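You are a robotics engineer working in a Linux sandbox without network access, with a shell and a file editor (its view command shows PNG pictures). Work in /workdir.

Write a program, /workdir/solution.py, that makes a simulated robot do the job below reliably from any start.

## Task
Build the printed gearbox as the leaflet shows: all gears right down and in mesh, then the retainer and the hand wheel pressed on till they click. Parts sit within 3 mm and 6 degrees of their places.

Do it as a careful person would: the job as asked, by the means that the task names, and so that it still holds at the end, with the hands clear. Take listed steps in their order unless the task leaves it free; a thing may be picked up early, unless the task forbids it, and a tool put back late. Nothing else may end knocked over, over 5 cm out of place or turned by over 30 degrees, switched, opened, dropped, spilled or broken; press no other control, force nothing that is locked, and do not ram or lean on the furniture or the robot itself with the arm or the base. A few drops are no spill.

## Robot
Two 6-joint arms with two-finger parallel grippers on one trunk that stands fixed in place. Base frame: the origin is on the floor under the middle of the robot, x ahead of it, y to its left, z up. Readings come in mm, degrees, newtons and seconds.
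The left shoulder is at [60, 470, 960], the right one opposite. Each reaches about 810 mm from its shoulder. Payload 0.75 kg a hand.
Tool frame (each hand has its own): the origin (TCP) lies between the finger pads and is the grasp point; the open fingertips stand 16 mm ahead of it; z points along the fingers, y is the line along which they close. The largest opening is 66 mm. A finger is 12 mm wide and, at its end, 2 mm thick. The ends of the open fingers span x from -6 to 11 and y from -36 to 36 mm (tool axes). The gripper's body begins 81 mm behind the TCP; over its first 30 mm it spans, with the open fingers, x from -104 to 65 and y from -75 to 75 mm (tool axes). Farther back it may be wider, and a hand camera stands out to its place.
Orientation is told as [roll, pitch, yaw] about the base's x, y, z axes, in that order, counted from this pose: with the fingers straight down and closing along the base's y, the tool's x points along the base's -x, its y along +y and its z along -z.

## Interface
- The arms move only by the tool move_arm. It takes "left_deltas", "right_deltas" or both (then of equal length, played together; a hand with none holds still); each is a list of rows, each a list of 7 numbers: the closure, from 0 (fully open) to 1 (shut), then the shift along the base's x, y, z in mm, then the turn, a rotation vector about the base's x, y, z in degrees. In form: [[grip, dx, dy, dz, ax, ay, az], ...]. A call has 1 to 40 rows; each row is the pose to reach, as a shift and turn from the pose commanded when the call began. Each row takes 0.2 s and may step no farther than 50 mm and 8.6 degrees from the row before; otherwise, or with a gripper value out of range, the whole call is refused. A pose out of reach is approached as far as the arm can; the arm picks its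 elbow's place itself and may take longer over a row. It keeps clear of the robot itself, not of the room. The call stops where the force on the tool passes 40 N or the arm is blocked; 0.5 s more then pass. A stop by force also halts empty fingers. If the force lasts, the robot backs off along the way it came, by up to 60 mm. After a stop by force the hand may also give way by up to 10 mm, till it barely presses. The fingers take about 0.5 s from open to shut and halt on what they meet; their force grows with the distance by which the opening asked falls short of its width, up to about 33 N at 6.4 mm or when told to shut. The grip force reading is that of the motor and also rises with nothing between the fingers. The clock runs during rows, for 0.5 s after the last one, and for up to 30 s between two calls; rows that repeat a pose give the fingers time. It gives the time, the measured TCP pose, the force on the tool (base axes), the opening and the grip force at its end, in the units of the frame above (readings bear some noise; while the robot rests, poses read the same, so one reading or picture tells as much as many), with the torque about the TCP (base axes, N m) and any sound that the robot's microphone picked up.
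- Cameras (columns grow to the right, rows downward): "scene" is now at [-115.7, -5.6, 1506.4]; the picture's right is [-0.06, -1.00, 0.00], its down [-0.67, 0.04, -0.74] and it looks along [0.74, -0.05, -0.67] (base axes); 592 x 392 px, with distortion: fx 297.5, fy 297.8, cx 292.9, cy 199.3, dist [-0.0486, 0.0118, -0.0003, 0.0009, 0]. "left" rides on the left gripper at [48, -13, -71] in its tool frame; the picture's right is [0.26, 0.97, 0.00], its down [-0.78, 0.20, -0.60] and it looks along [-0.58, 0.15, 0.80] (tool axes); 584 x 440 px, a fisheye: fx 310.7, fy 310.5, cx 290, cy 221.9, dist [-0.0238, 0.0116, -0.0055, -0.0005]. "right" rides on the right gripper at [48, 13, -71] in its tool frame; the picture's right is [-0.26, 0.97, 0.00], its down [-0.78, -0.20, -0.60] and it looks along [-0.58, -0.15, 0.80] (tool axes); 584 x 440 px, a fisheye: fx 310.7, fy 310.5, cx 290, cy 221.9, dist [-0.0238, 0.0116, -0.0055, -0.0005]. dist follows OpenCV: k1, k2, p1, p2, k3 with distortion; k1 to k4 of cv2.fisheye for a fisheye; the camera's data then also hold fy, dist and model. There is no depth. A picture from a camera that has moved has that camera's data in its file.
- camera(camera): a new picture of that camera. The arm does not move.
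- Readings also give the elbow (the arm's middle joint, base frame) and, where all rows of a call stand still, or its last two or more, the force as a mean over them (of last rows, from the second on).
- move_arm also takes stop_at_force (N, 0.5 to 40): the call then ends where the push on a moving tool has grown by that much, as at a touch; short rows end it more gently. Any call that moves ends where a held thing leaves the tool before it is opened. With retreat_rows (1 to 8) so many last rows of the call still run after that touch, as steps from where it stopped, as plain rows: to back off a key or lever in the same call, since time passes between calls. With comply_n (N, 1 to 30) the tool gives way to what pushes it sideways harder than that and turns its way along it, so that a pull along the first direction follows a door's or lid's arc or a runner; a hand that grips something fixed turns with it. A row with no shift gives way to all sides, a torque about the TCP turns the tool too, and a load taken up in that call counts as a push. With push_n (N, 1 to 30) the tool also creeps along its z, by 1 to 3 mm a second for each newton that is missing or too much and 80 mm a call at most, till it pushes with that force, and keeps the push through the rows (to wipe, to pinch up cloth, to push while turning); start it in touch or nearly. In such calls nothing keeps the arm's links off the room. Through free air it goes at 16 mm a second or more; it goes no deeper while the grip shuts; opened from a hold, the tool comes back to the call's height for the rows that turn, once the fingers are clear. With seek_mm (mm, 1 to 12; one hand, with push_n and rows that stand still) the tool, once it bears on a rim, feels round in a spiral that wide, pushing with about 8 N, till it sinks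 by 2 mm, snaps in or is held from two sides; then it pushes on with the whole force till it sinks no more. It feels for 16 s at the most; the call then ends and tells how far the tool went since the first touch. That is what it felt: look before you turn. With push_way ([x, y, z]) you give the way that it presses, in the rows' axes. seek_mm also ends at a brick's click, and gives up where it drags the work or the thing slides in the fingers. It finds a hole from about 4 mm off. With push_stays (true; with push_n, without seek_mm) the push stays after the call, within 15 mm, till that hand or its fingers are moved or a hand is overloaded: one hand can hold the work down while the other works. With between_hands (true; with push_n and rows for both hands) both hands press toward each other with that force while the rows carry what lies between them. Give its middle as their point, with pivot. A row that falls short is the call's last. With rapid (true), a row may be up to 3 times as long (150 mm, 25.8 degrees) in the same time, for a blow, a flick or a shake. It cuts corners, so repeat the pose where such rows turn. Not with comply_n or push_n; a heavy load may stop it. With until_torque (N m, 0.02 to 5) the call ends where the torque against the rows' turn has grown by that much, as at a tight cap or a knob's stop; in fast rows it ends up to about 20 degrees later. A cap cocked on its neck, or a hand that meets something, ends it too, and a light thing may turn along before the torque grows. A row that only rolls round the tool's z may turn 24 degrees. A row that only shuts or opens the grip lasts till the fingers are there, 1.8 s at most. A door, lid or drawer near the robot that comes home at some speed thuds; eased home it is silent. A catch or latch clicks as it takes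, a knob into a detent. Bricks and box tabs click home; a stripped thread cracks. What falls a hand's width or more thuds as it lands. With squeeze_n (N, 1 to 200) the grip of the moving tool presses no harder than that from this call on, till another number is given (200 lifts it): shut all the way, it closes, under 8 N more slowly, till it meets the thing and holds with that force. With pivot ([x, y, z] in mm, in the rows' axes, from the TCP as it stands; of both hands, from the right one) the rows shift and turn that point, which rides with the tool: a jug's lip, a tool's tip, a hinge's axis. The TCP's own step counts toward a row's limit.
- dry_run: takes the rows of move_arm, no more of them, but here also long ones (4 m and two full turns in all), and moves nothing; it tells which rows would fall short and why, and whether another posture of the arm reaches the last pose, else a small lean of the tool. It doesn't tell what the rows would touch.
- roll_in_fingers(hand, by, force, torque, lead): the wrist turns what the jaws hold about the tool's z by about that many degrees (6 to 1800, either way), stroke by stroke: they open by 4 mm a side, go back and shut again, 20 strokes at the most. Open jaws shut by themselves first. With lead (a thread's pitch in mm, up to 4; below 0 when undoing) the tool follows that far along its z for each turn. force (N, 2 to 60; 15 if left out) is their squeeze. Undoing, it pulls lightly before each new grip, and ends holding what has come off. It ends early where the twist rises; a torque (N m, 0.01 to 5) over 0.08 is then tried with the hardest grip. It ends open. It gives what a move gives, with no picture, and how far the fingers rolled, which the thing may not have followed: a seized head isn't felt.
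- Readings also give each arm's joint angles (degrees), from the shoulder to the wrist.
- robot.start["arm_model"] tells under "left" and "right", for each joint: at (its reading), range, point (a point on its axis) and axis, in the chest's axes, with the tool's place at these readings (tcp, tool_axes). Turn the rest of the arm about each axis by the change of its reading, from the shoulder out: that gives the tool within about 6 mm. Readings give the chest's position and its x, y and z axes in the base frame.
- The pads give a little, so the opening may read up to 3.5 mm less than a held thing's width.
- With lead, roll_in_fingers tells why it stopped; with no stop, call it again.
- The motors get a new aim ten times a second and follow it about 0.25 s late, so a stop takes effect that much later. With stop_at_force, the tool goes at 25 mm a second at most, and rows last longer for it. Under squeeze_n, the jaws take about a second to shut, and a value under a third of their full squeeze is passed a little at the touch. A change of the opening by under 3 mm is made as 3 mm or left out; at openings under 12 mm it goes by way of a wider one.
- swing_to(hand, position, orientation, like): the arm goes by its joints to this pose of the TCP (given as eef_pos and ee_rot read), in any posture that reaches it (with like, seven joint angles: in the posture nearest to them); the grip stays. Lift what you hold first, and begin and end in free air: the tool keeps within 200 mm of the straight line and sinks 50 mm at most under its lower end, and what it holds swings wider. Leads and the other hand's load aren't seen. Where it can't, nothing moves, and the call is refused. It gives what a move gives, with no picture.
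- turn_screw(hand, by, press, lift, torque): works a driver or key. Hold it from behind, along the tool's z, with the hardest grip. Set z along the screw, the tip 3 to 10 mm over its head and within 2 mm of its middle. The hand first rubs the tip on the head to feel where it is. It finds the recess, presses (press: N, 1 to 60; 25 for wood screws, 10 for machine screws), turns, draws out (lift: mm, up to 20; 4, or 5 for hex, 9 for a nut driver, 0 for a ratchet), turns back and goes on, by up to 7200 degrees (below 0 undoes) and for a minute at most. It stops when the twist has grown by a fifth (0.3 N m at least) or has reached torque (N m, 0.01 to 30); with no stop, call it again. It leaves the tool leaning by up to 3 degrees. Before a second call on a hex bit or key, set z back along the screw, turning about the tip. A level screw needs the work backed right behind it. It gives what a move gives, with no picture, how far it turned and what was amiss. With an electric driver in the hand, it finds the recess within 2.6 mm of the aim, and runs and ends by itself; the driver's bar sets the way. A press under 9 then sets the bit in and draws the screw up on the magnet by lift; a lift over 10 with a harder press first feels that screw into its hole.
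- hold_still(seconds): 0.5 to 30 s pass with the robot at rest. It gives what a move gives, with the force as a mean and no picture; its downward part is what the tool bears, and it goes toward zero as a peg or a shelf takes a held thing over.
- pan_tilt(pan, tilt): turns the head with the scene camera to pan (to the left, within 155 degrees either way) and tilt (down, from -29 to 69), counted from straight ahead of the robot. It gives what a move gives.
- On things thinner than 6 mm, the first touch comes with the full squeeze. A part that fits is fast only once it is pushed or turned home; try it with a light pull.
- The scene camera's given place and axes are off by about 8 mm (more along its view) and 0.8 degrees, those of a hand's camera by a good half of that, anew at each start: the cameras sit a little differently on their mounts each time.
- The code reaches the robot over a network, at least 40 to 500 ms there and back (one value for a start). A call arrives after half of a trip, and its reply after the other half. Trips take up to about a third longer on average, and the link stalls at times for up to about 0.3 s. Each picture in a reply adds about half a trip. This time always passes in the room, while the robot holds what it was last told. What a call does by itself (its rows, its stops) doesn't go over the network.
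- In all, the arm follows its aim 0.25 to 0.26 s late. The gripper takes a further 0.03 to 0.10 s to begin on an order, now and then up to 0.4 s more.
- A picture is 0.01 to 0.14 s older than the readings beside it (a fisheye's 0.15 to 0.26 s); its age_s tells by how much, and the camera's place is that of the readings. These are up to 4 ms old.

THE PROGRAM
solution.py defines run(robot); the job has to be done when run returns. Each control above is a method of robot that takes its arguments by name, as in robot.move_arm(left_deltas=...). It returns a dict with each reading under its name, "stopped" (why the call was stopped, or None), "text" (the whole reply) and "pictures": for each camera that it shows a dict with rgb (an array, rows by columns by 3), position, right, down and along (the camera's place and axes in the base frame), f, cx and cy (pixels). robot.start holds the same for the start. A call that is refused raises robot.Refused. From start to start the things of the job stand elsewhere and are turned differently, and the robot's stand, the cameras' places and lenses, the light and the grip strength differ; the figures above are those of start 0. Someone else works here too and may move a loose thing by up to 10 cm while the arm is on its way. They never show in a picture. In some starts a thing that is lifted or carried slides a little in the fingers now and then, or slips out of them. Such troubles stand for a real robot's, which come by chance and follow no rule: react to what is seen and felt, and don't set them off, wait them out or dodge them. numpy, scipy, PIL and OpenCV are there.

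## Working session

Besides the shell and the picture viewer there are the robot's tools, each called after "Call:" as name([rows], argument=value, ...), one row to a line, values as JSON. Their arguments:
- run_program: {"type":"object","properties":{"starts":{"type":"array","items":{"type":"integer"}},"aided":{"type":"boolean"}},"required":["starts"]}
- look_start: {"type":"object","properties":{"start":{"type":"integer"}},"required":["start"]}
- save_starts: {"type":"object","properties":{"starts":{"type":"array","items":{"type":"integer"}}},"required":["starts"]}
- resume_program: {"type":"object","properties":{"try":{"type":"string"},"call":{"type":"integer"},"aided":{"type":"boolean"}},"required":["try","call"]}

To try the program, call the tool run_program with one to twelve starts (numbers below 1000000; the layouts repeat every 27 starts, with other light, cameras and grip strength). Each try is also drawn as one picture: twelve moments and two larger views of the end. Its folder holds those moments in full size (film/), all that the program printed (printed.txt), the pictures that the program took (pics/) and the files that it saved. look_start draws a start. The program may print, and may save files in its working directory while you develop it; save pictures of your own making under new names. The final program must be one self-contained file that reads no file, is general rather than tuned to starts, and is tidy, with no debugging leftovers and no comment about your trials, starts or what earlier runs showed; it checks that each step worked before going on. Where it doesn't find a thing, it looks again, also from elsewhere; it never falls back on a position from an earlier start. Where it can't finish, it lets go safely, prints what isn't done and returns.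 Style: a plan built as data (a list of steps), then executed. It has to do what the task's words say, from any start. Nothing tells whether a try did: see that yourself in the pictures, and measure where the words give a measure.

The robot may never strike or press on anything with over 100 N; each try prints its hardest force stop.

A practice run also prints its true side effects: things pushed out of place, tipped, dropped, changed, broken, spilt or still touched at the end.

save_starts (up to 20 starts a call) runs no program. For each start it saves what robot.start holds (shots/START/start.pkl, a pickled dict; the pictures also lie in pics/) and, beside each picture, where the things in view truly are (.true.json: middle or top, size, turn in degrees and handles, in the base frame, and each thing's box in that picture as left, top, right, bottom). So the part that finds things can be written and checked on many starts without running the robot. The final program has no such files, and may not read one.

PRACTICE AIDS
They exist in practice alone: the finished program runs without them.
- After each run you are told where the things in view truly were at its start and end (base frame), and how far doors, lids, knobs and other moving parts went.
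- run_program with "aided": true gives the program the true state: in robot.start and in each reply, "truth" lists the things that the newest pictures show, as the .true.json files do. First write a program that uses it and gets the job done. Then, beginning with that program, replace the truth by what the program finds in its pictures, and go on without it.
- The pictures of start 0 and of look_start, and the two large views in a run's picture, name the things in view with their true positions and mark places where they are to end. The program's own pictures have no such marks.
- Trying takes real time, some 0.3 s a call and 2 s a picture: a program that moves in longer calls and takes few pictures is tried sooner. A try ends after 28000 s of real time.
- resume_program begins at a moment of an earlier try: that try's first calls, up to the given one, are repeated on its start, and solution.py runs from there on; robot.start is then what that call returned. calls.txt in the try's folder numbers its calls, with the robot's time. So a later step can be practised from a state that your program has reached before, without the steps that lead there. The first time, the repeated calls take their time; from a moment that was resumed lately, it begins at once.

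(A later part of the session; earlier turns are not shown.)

View /workdir/v/m0.png

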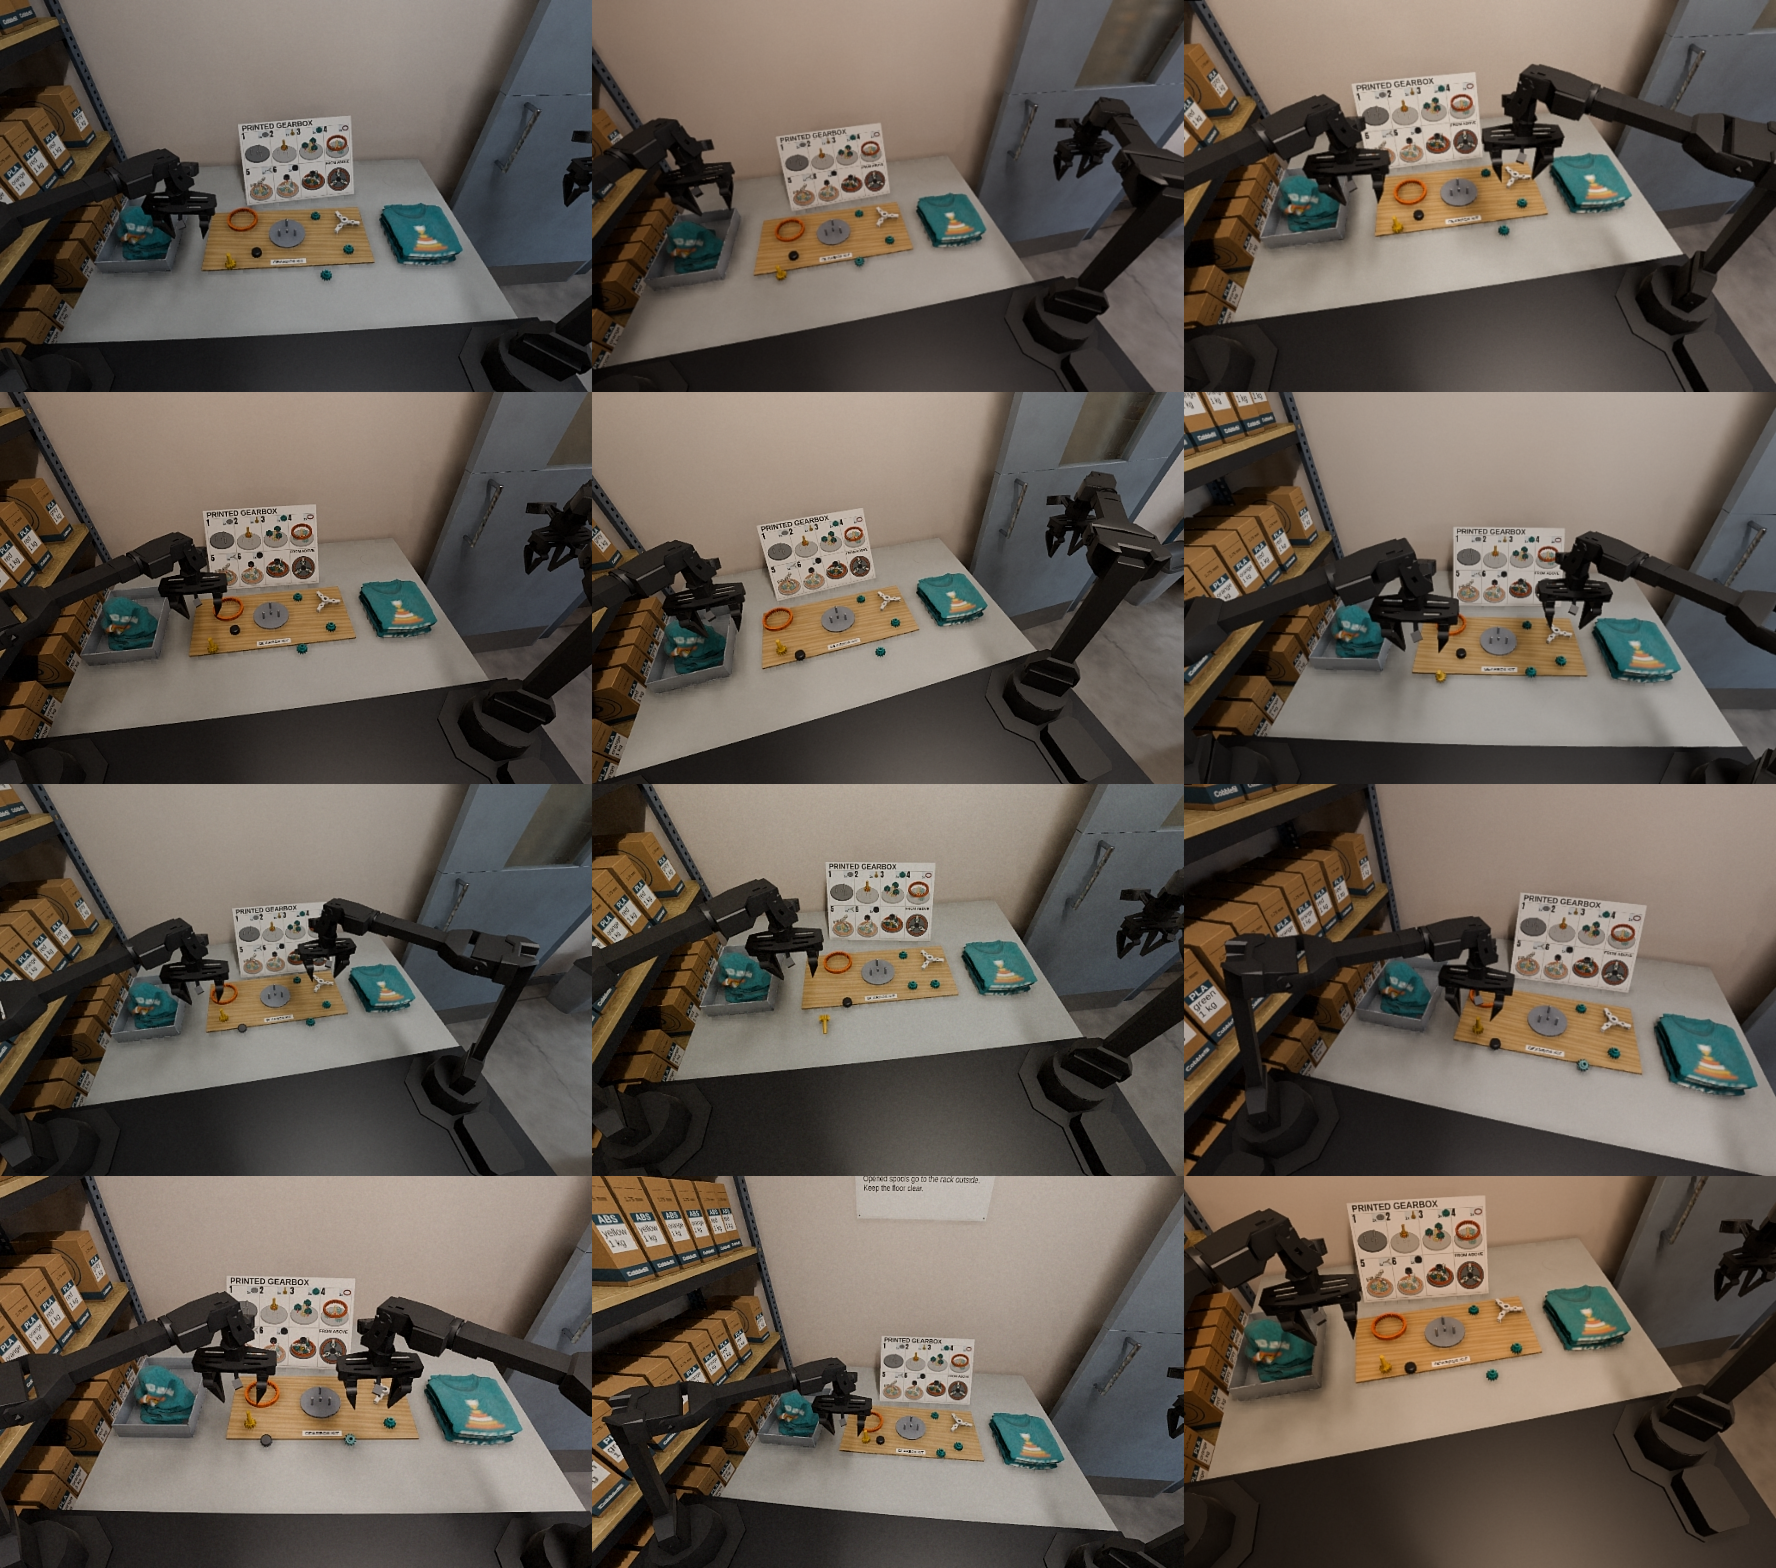

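View /workdir/v/z0.png

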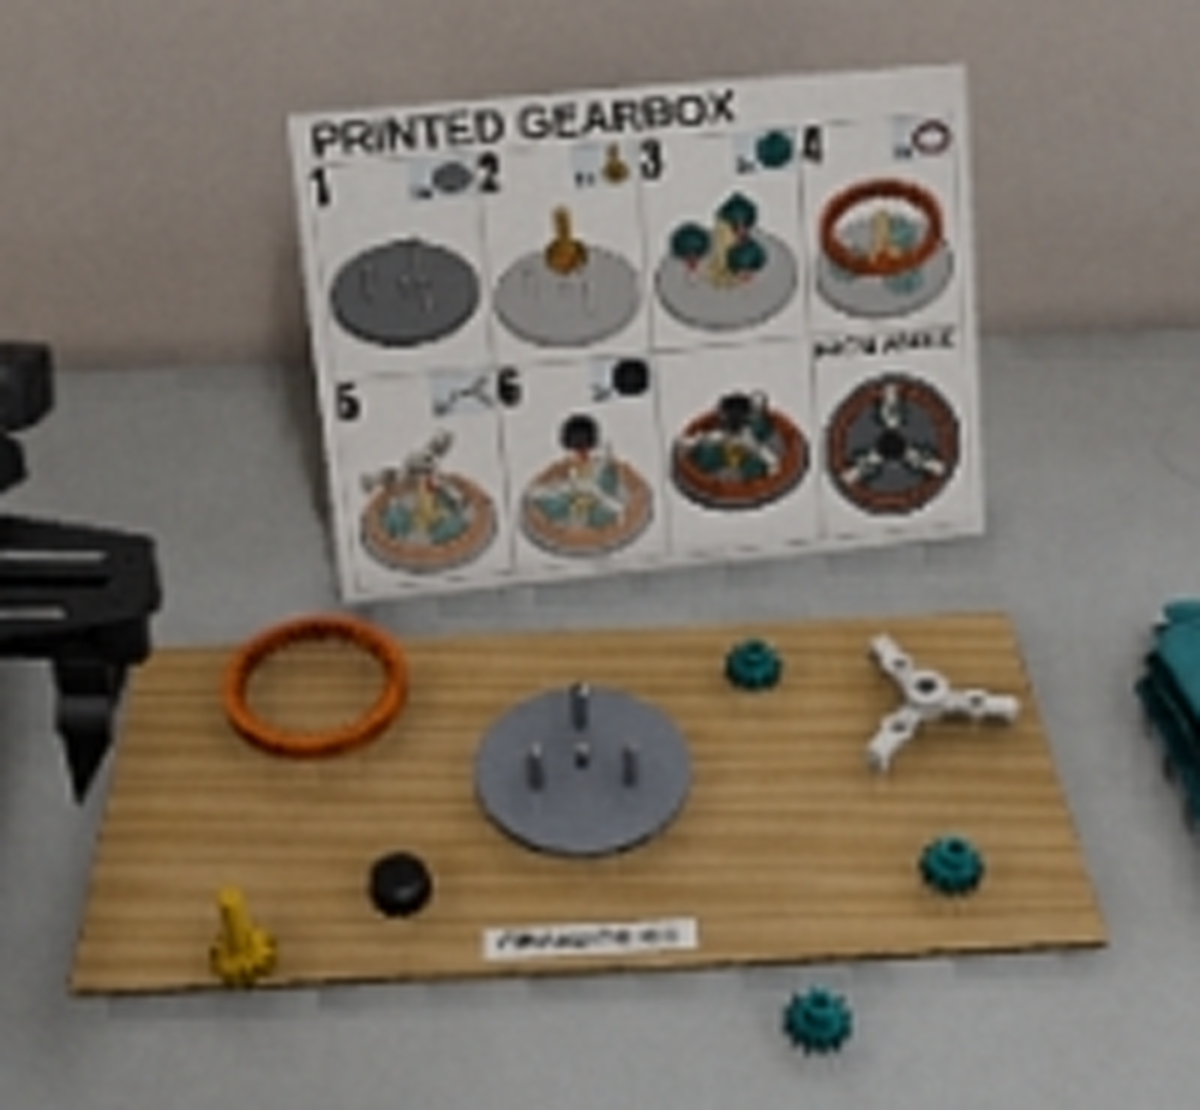

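```bash
cd /workdir; mkdir -p dev; cat > dev/base.py <<'EOF'
import numpy as np, pickle, time
from scipy.spatial.transform import Rotation as Rot
R0=np.diag([-1.,1,-1])
def rpy2R(r): return Rot.from_euler('xyz',r,degrees=True).as_matrix()@R0
def rv(R): return Rot.from_matrix(R).as_rotvec(degrees=True)
def fromrv(v): return Rot.from_rotvec(v,degrees=True).as_matrix()
LOG=[]
class Arm:
    def __init__(s,robot,side):
        s.r=robot; s.side=side; s.upd(robot.start); s.cp=s.p.copy(); s.cR=s.R.copy(); s.g=0
    def upd(s,d):
        s.last=d; s.p=np.array(d[s.side+'_eef_pos'],float); s.R=rpy2R(d[s.side+'_ee_rot']); s.f=np.array(d[s.side+'_wrist_force']); s.o=d[s.side+'_opening']
    def go(s,p=None,rpy=None,g=None,step=30,hold=1,**kw):
        p=s.cp if p is None else np.array(p,float); R=s.cR if rpy is None else rpy2R(rpy)
        if g is not None: s.g=g
        d=p-s.cp; w=rv(R@s.cR.T)
        n=int(max(1,np.ceil(np.linalg.norm(d)/step),np.ceil(np.linalg.norm(w)/7)))
        rows=[[s.g,*(d*k/n),*(w*k/n)] for k in range(1,n+1)]
        rows+=[rows[-1]]*hold
        rows=[[float(x) for x in r] for r in rows]
        o=s.r.move_arm(**{s.side+'_deltas':rows},**kw)
        s.cp=p; s.cR=R; s.upd(o)
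        print(s.side,'t',o['t'],'cmd',p.round(1),'err',(s.p-p).round(1),'rerr',rv(s.R@R.T).round(1),'f',s.f,'open',s.o,o[s.side+'_grasp_force'],o['stopped'],list(o.get('pictures',{})))
        return o
    def pic(s,name=''):
        o=s.r.camera(camera=s.side)
        LOG.append((name,s.side,{k:v for k,v in o.items()},s.last))
        return o
def dump(): pickle.dump(LOG,open('log.pkl','wb'))
EOF
cat dev/base.py > solution.py; cat >> solution.py <<'EOF'
def run(robot):
    L=Arm(robot,'left'); R=Arm(robot,'right')
    o=L.go([450,150,950],[0,0,0]); print(o['text']); print(o.keys())
    o=L.pic(); print(o['text']); print(o.keys())
    L.go([555,-10,900]); L.pic('base high')
    L.go([555,-10,830]); L.pic('base')
    L.go([520,-10,830]); L.pic('base')
    L.go([520,-10,830],[0,-30,0]); L.pic('base side')
    L.go([555,-10,830],[0,30,0]); L.pic('base top')
    L.go([630,-10,900],[0,-30,0]); L.pic('leaflet')
    L.go([670,40,900],[0,-30,0]); L.pic('leaflet')
    L.go([670,-60,900],[0,-30,0]); L.pic('leaflet')
    L.go([670,40,840],[0,-30,0]); L.pic('leaflet')
    L.go([670,-60,840],[0,-30,0]); L.pic('leaflet')
    L.go([629,146,850],[0,0,0])
    L.go([629,146,810],[0,0,0]); L.pic('ring')
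    L.go([629,146,810],[0,30,0]); L.pic('ring')
    L.go([477,90,850],[0,0,0])
    L.go([477,90,795],[0,0,0]); L.pic('wheel')
    L.go([477,90,850],[0,0,0])
    L.go([436,169,850],[0,0,0]); L.pic('sun')
    L.go([436,169,810],[0,0,0]); L.pic('sun')
    L.go([436,169,810],[0,-30,0]); L.pic('sun')
    L.go([436,169,830],[0,30,0]); L.pic('sun')
    L.go([400,250,950],[0,0,0])
    R.go([450,-250,1000],[0,0,0]); R.pic()
    R.go([472,-205,850]); R.pic('planet')
    R.go([472,-205,795]); R.pic('planet')
    R.go([472,-205,795],[0,-30,0]); R.pic('planet')
    R.go([472,-205,795],[0,30,0]); R.pic('planet')
    R.go([600,-207,850],[0,0,0]); R.pic('ret')
    R.go([600,-207,805],[0,0,0]); R.pic('ret')
    R.go([600,-207,805],[0,-30,0]); R.pic('ret')
    R.go([600,-207,805],[0,30,0]); R.pic('ret')
    R.go([555,-10,900],[0,0,0]); R.pic('base')
    R.go([555,-10,830],[0,0,0]); R.pic('base')
    R.go([555,-10,900],[0,0,0])
    dump()
EOF
```

```text
(no output)
```

Call:
run_program(starts=[0], aided=true)

```text
start 0: the program ran to its end; ended at 87 s after 63 calls; force stops 0; side effects: none; picture: runs/004_start0/film.png
truly, at the start (base frame, mm): sun gear middle [436.0, 169.0, 779.0], turned -7.0 degrees; planet gear middle [387.0, -122.0, 752.0], turned -24.0 degrees; planet gear middle [472.0, -205.0, 762.0], turned -73.0 degrees; planet gear middle [628.0, -115.0, 762.0], turned -56.0 degrees; ring gear middle [629.0, 146.0, 757.0], turned -101.0 degrees; three-armed retainer middle [600.0, -207.0, 763.0], turned -70.0 degrees; hand wheel middle [477.0, 90.0, 759.0], turned -55.0 degrees; gearbox base middle [555.0, -10.0, 771.0], turned -90.0 degrees; teal t-shirt middle [565.0, 473.0, 779.0], its own corners (two of the hem, then the upper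 outer ends) [[561.0, 393.0, 746.0], [542.0, 469.0, 745.0], [664.0, 490.0, 745.0], [492.0, 413.0, 747.0]], the middle of its top edge [618.0, 564.0, 745.0], 17% lying open; gearbox kit board middle [550.0, -10.0, 745.0], turned -90.0 degrees; washing tub middle [575.0, 465.0, 770.0], turned 0.0 degrees; folded teal t-shirt middle [522.0, -450.0, 792.0], turned -90.0 degrees; folded teal t-shirt middle [533.0, -451.0, 771.0], turned -89.0 degrees; folded teal t-shirt middle [524.0, -448.0, 750.0], turned -91.0 degrees
truly, at the end (base frame, mm): sun gear middle [436.0, 169.0, 779.0], turned -7.0 degrees; planet gear middle [387.0, -122.0, 752.0], turned -24.0 degrees; planet gear middle [472.0, -205.0, 762.0], turned -73.0 degrees; planet gear middle [628.0, -115.0, 762.0], turned -56.0 degrees; ring gear middle [629.0, 146.0, 757.0], turned -101.0 degrees; three-armed retainer middle [602.0, -206.0, 763.0], turned -70.0 degrees; hand wheel middle [477.0, 90.0, 759.0], turned -55.0 degrees; gearbox base middle [555.0, -10.0, 771.0], turned -90.0 degrees; gearbox kit board middle [550.0, -10.0, 745.0], turned -90.0 degrees; gearbox leaflet middle [831.0, -64.0, 873.0], turned -85.0 degrees; teal t-shirt middle [565.0, 473.0, 779.0], its own corners (two of the hem, then the upper outer ends) [[561.0, 393.0, 746.0], [542.0, 469.0, 745.0], [664.0, 490.0, 745.0], [492.0, 413.0, 747.0]], the middle of its top edge [618.0, 564.0, 745.0], 17% lying open; washing tub middle [575.0, 465.0, 770.0], turned 0.0 degrees; folded teal t-shirt middle [522.0, -450.0, 792.0], turned -90.0 degrees; folded teal t-shirt middle [533.0, -451.0, 771.0], turned -89.0 degrees; folded teal t-shirt middle [524.0, -448.0, 750.0], turned -91.0 degrees
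0.   -0.1] f [-7.   4.1 -0.3] open 66.0 0.2 None []
left t 37.9 cmd [477.  90. 850.] err [-74.4  92.3  20.5] rerr [  0.7 -19.2  -0.4] f [ 2.7 -3.9 -1.2] open 66.0 0.0 None []
left t 39.4 cmd [477.  90. 795.] err [-73.5  91.8  32.1] rerr [ -0.3 -20.3  -0.1] f [ 0.1 -0.3  1.4] open 66.0 0.1 None []
left t 41.4 cmd [477.  90. 850.] err [-76.8  95.3  17.2] rerr [  1.  -19.1  -0.5] f [ 0.9 -1.2 -3.1] open 66.0 0.0 None []
left t 43.1 cmd [436. 169. 850.] err [-74.1  91.8  25.4] rerr [  0.3 -19.4  -0. ] f [ 2.1 -2.8 -1.6] open 66.0 0.0 None []
left t 45.2 cmd [436. 169. 810.] err [-73.5  91.8  32.6] rerr [ -0.4 -20.3  -0.2] f [0.1 0.1 1.9] open 66.0 0.0 None []
left t 47.8 cmd [436. 169. 810.] err [-71.8  92.2  32.6] rerr [ -0.6 -20.4  -0.2] f [ 0.5 -0.4  1.7] open 66.0 0.1 None []
left t 51.2 cmd [436. 169. 830.] err [-76.2  92.6  29.6] rerr [ -0.3 -20.4  -0.1] f [-2.6  2.1  0.2] open 66.0 0.1 None []
left t 53.9 cmd [400. 250. 950.] err [-72.   92.3  29. ] rerr [ -0.4 -19.8  -0.1] f [ 2.1 -1.1  0.3] open 66.0 0.1 None []
right t 58.2 cmd [ 450. -250. 1000.] err [-0.9 -1.5 -0.4] rerr [-0.9  0.2  0.4] f [-3.6 -1.9 -1.8] open 66.0 0.1 None []
right t 61.0 cmd [ 472. -205.  850.] err [-2.5 -3.5  1.3] rerr [-0.9  0.1  0.3] f [-0.3 -0.7  2.1] open 66.0 0.1 None []
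right t 63.1 cmd [ 472. -205.  795.] err [-0.4 -2.1  2.7] rerr [-0.8 -0.1  0.3] f [0.1 1.  1.7] open 66.0 0.1 None []
right t 65.7 cmd [ 472. -205.  795.] err [-3.1 -4.9 -9.7] rerr [-1.7  0.6 -0.4] f [ 3.3  2.3 -1.9] open 66.0 0.1 None []
right t 69.2 cmd [ 472. -205.  795.] err [-2.8 -2.  -0.4] rerr [-1.1 -0.1  0.3] f [-4.8 -3.7  0.8] open 66.0 0.1 None []
right t 71.8 cmd [ 600. -207.  850.] err [-1.8  0.1 -0.2] rerr [-0.6 -0.3  0.2] f [-0.5 -0.1  0.8] open 66.0 0.1 None []
right t 73.8 cmd [ 600. -207.  805.] err [ -6.   -2.1 -13.2] rerr [-1.4  1.4  0.3] f [ 1.6  1.7 -0.2] open 66.0 0.1 None []
right t 76.5 cmd [ 600. -207.  805.] err [ -5.4  -4.7 -18.4] rerr [-1.8  1.7 -0.5] f [ 4.3  2.7 -2.6] open 66.0 0.1 None []
right t 79.2 cmd [ 600. -207.  805.] err [-4.8 -2.6 -8.9] rerr [ -1.2 -28.2   0.6] f [ 3.8  2.4 -1. ] open 66.0 0.1 None []
right t 82.0 cmd [555. -10. 900.] err [  2.6 -36.4 -17.2] rerr [ -0.3 -23.3   0.3] f [ 0.   0.2 -0.1] open 66.0 0.0 None []
right t 84.3 cmd [555. -10. 830.] err [ -1.  -42.6 -26.6] rerr [ -1.6 -22.1   0.4] f [-2.9 -4.7  0. ] open 66.0 0.0 None []
right t 86.7 cmd [555. -10. 900.] err [  2.7 -40.2 -33.4] rerr [ -1.7 -22.5   0.4] f [ 0.3  0.7 -1.3] open 66.0 0.0 None []
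```

```bash
cd /workdir; ls runs/004_start0 runs/004_start0/pics; cat runs/004_start0/printed.txt | cut -c1-400 | head -70; head -20 runs/004_start0/calls.txt | cut -c1-300
```

```text
runs/004_start0:
calls.txt
film
film.png
log.pkl
pics
printed.txt
solution.py

runs/004_start0/pics:
000_left.json
000_left.png
000_right.json
000_right.png
000_scene.json
000_scene.png
002_left.json
002_left.png
004_left.json
004_left.png
007_left.json
007_left.png
009_left.json
009_left.png
011_left.json
011_left.png
014_left.json
014_left.png
017_left.json
017_left.png
019_left.json
019_left.png
021_left.json
021_left.png
024_left.json
024_left.png
026_left.json
026_left.png
030_left.json
030_left.png
032_left.json
032_left.png
036_left.json
036_left.png
040_left.json
040_left.png
042_left.json
042_left.png
044_left.json
044_left.png
047_left.json
047_left.png
051_right.json
051_right.png
054_right.json
054_right.png
056_right.json
056_right.png
058_right.json
058_right.png
061_right.json
061_right.png
064_right.json
064_right.png
066_right.json
066_right.png
068_right.json
068_right.png
071_right.json
071_right.png
074_right.json
074_right.png
076_right.json
076_right.png
left t 2.0 cmd [450. 150. 950.] err [-2.5  0.8 -0.8] rerr [ 0.   0.2 -0.2] f [-3.5  3.4 -1.1] open 66.0 0.0 None []
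t: 2.0
left_eef_pos: [447.5, 150.8, 949.2]
left_ee_rot: [0.0, 0.2, -0.2]
left_wrist_force: [-3.5, 3.4, -1.1]
left_wrist_torque: [-0.07, -0.1, 0.0]
left_opening: 66.0
left_grasp_force: 0.0
left_joint angles: [39.4, 30.8, 0.0, 66.5, 0.1, 82.8, 39.2]
left_elbow: [218.1, 340.1, 1186.9]
right_eef_pos: [343.3, -697.0, 1061.1]
right_ee_rot: [1.1, 1.3, -0.1]
right_wrist_force: [0.6, -0.6, 0.2]
right_wrist_torque: [-0.02, 0.02, -0.02]
right_opening: 66.0
right_grasp_force: 0.0
right_joint angles: [-38.7, 1.8, 0.0, 87.7, 0.0, 92.2, -38.6]
right_elbow: [114.0, -512.9, 1258.1]
left joints allow a turn about the tool's z of: [210.0, -130.0]
chest position: [-0.0, 0.1, 959.8]
chest axes: [[1.0, 0.0, 0.0], [0.0, 1.0, 0.0], [0.0, 0.0, 1.0]]
head pan, tilt: [-3.6, 41.9]
dict_keys(['stopped', 'text', 't', 'left_eef_pos', 'left_ee_rot', 'left_wrist_force', 'left_wrist_torque', 'left_opening', 'left_grasp_force', 'left_joint angles', 'left_elbow', 'right_eef_pos', 'right_ee_rot', 'right_wrist_force', 'right_wrist_torque', 'right_opening', 'right_grasp_force', 'right_joint angles', 'right_elbow', "left joints allow a turn about the tool's z of", 'chest position', 'ch
taken
dict_keys(['stopped', 'text', 'taken', 'truth', 'pictures'])
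left t 4.5 cmd [555. -10. 900.] err [-60.9  91.8  26.2] rerr [ 0.   0.1 -0.2] f [-1.9  2.2  0.1] open 66.0 0.1 None []
left t 6.7 cmd [555. -10. 830.] err [-63.5  94.2  10.4] rerr [ 1.1  1.3 -0.2] f [ 6.5 -5.7 -0.4] open 66.0 0.1 None []
left t 8.7 cmd [520. -10. 830.] err [-64.2  93.9  11.3] rerr [ 1.1  1.1 -0.3] f [ 5.3 -5.1 -0.5] open 66.0 0.0 None []
left t 11.4 cmd [520. -10. 830.] err [-62.9  95.5  12.3] rerr [ 1.2  0.8 -0.2] f [ 3.7 -3.9 -0.9] open 66.0 0.0 None []
left t 14.3 cmd [555. -10. 830.] err [-73.9  93.2  25.4] rerr [  0.3 -20.2   0.2] f [-4.2  3.   0.5] open 66.0 0.0 None []
left t 17.8 cmd [630. -10. 900.] err [-72.6  94.4   7.4] rerr [  1.4 -19.   -0.2] f [ 3.5 -4.6 -0.8] open 66.0 0.0 None []
left t 20.0 cmd [670.  40. 900.] err [-72.3  93.7   7.7] rerr [  1.2 -19.1  -0.2] f [ 4.2 -4.8 -1.6] open 66.0 0.1 None []
left t 22.6 cmd [670. -60. 900.] err [-73.8  91.8  22. ] rerr [  0.4 -20.   -0.5] f [-4.6  5.9 -0.3] open 66.0 0.0 None []
left t 25.1 cmd [670.  40. 840.] err [-74.7  94.7   6.9] rerr [  1.1 -18.9  -0.4] f [ 4.8 -4.  -1.5] open 66.0 0.0 None []
left t 27.6 cmd [670. -60. 840.] err [-73.7  92.2  23. ] rerr [  0.3 -20.   -0.5] f [-4.5  6.1  1. ] open 66.0 0.1 None []
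left t 30.8 cmd [629. 146. 850.] err [-73.3  92.9  13.7] rerr [  0.4 -19.   -0.1] f [ 4.2 -3.9 -1.8] open 66.0 0.1 None []
left t 32.3 cmd [629. 146. 810.] err [-72.9  92.   30.3] rerr [ -0.4 -20.1  -0.2] f [ 0.8 -0.1  0.8] open 66.0 0.1 None []
left t 35.0 cmd [629. 146. 810.] err [-74.9  92.1  25.2] rerr [ -0.  -20.   -0.1] f [-7.   4.1 -0.3] open 66.0 0.2 None []
left t 37.9 cmd [477.  90. 850.] err [-74.4  92.3  20.5] rerr [  0.7 -19.2  -0.4] f [ 2.7 -3.9 -1.2] open 66.0 0.0 None []
left t 39.4 cmd [477.  90. 795.] err [-73.5  91.8  32.1] rerr [ -0.3 -20.3  -0.1] f [ 0.1 -0.3  1.4] open 66.0 0.1 None []
left t 41.4 cmd [477.  90. 850.] err [-76.8  95.3  17.2] rerr [  1.  -19.1  -0.5] f [ 0.9 -1.2 -3.1] open 66.0 0.0 None []
left t 43.1 cmd [436. 169. 850.] err [-74.1  91.8  25.4] rerr [  0.3 -19.4  -0. ] f [ 2.1 -2.8 -1.6] open 66.0 0.0 None []
left t 45.2 cmd [436. 169. 810.] err [-73.5  91.8  32.6] rerr [ -0.4 -20.3  -0.2] f [0.1 0.1 1.9] open 66.0 0.0 None []
left t 47.8 cmd [436. 169. 810.] err [-71.8  92.2  32.6] rerr [ -0.6 -20.4  -0.2] f [ 0.5 -0.4  1.7] open 66.0 0.1 None []
left t 51.2 cmd [436. 169. 830.] err [-76.2  92.6  29.6] rerr [ -0.3 -20.4  -0.1] f [-2.6  2.1  0.2] open 66.0 0.1 None []
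left t 53.9 cmd [400. 250. 950.] err [-72.   92.3  29. ] rerr [ -0.4 -19.8  -0.1] f [ 2.1 -1.1  0.3] open 66.0 0.1 None []
right t 58.2 cmd [ 450. -250. 1000.] err [-0.9 -1.5 -0.4] rerr [-0.9  0.2  0.4] f [-3.6 -1.9 -1.8] open 66.0 0.1 None []
right t 61.0 cmd [ 472. -205.  850.] err [-2.5 -3.5  1.3] rerr [-0.9  0.1  0.3] f [-0.3 -0.7  2.1] open 66.0 0.1 None []
right t 63.1 cmd [ 472. -205.  795.] err [-0.4 -2.1  2.7] rerr [-0.8 -0.1  0.3] f [0.1 1.  1.7] open 66.0 0.1 None []
right t 65.7 cmd [ 472. -205.  795.] err [-3.1 -4.9 -9.7] rerr [-1.7  0.6 -0.4] f [ 3.3  2.3 -1.9] open 66.0 0.1 None []
right t 69.2 cmd [ 472. -205.  795.] err [-2.8 -2.  -0.4] rerr [-1.1 -0.1  0.3] f [-4.8 -3.7  0.8] open 66.0 0.1 None []
right t 71.8 cmd [ 600. -207.  850.] err [-1.8  0.1 -0.2] rerr [-0.6 -0.3  0.2] f [-0.5 -0.1  0.8] open 66.0 0.1 None []
right t 73.8 cmd [ 600. -207.  805.] err [ -6.   -2.1 -13.2] rerr [-1.4  1.4  0.3] f [ 1.6  1.7 -0.2] open 66.0 0.1 None []
right t 76.5 cmd [ 600. -207.  805.] err [ -5.4  -4.7 -18.4] rerr [-1.8  1.7 -0.5] f [ 4.3  2.7 -2.6] open 66.0 0.1 None []
right t 79.2 cmd [ 600. -207.  805.] err [-4.8 -2.6 -8.9] rerr [ -1.2 -28.2   0.6] f [ 3.8  2.4 -1. ] open 66.0 0.1 None []
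right t 82.0 cmd [555. -10. 900.] err [  2.6 -36.4 -17.2] rerr [ -0.3 -23.3   0.3] f [ 0.   0.2 -0.1] open 66.0 0.0 None []
right t 84.3 cmd [555. -10. 830.] err [ -1.  -42.6 -26.6] rerr [ -1.6 -22.1   0.4] f [-2.9 -4.7  0. ] open 66.0 0.0 None []
right t 86.7 cmd [555. -10. 900.] err [  2.7 -40.2 -33.4] rerr [ -1.7 -22.5   0.4] f [ 0.3  0.7 -1.3] open 66.0 0.0 None []
1 2.0 s move_arm
2 2.4 s camera
3 4.5 s move_arm
4 4.8 s camera
5 6.7 s move_arm
6 7.0 s camera
7 8.7 s move_arm
8 9.2 s camera
9 11.4 s move_arm
10 11.8 s camera
11 14.3 s move_arm
12 14.7 s camera
13 17.8 s move_arm
14 18.1 s camera
15 20.0 s move_arm
16 20.6 s camera
17 22.6 s move_arm
18 23.0 s camera
19 25.1 s move_arm
20 25.4 s camera
```

View /workdir/runs/004_start0/film.png

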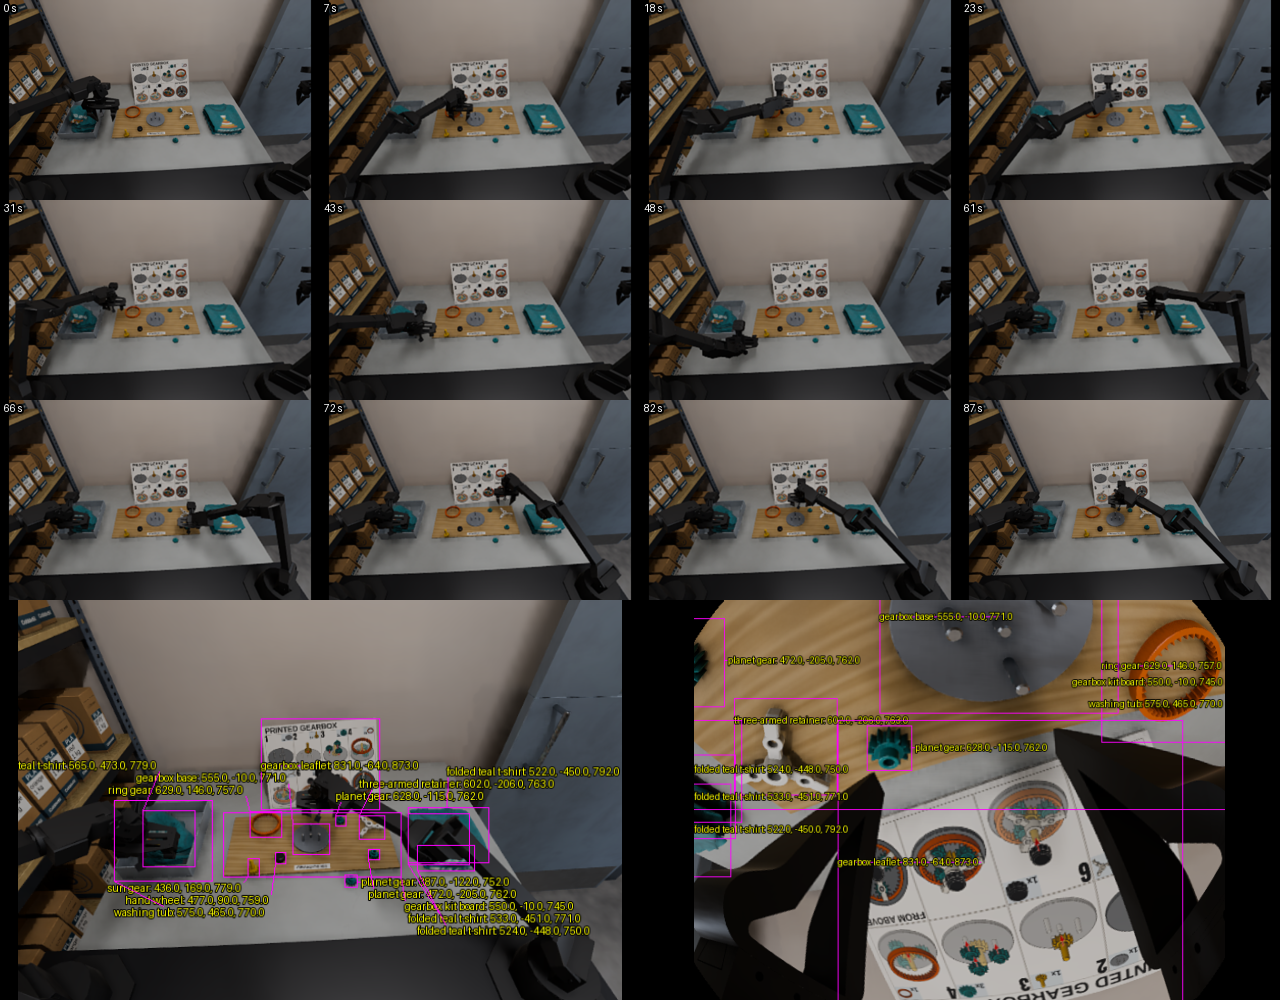

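```bash
cd /workdir; cat > dev/mont.py <<'EOF'
import sys, cv2, numpy as np, os
def mont(files,out,cols=3,scale=1.0,crop=None):
    ims=[]
    for f in files:
        im=cv2.imread(f) if isinstance(f,str) else f
        if crop: im=im[crop[1]:crop[3],crop[0]:crop[2]]
        im=cv2.resize(im,None,fx=scale,fy=scale,interpolation=cv2.INTER_CUBIC if scale>1 else cv2.INTER_AREA)
        if isinstance(f,str): cv2.putText(im,os.path.basename(f)[:-4],(4,14),0,0.5,(0,255,255),1)
        ims.append(im)
    h=max(i.shape[0] for i in ims); w=max(i.shape[1] for i in ims)
    ims=[cv2.copyMakeBorder(i,0,h-i.shape[0],0,w-i.shape[1],0) for i in ims]
    while len(ims)%cols: ims.append(np.zeros_like(ims[0]))
    cv2.imwrite(out,np.vstack([np.hstack(ims[i:i+cols]) for i in range(0,len(ims),cols)]))
if __name__=='__main__':
    out,cols,scale=sys.argv[1:4]; mont(sys.argv[4:],out,int(cols),float(scale))
EOF
cd runs/004_start0/pics; python3 /workdir/dev/mont.py /workdir/v/a.png 3 1 051_right.png 054_right.png 056_right.png 061_right.png 064_right.png 066_right.png 071_right.png 074_right.png 076_right.png;  python3 /workdir/dev/mont.py /workdir/v/b.png 3 1 002_left.png 007_left.png 011_left.png 014_left.png 019_left.png 032_left.png
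```

```text
(no output)
```

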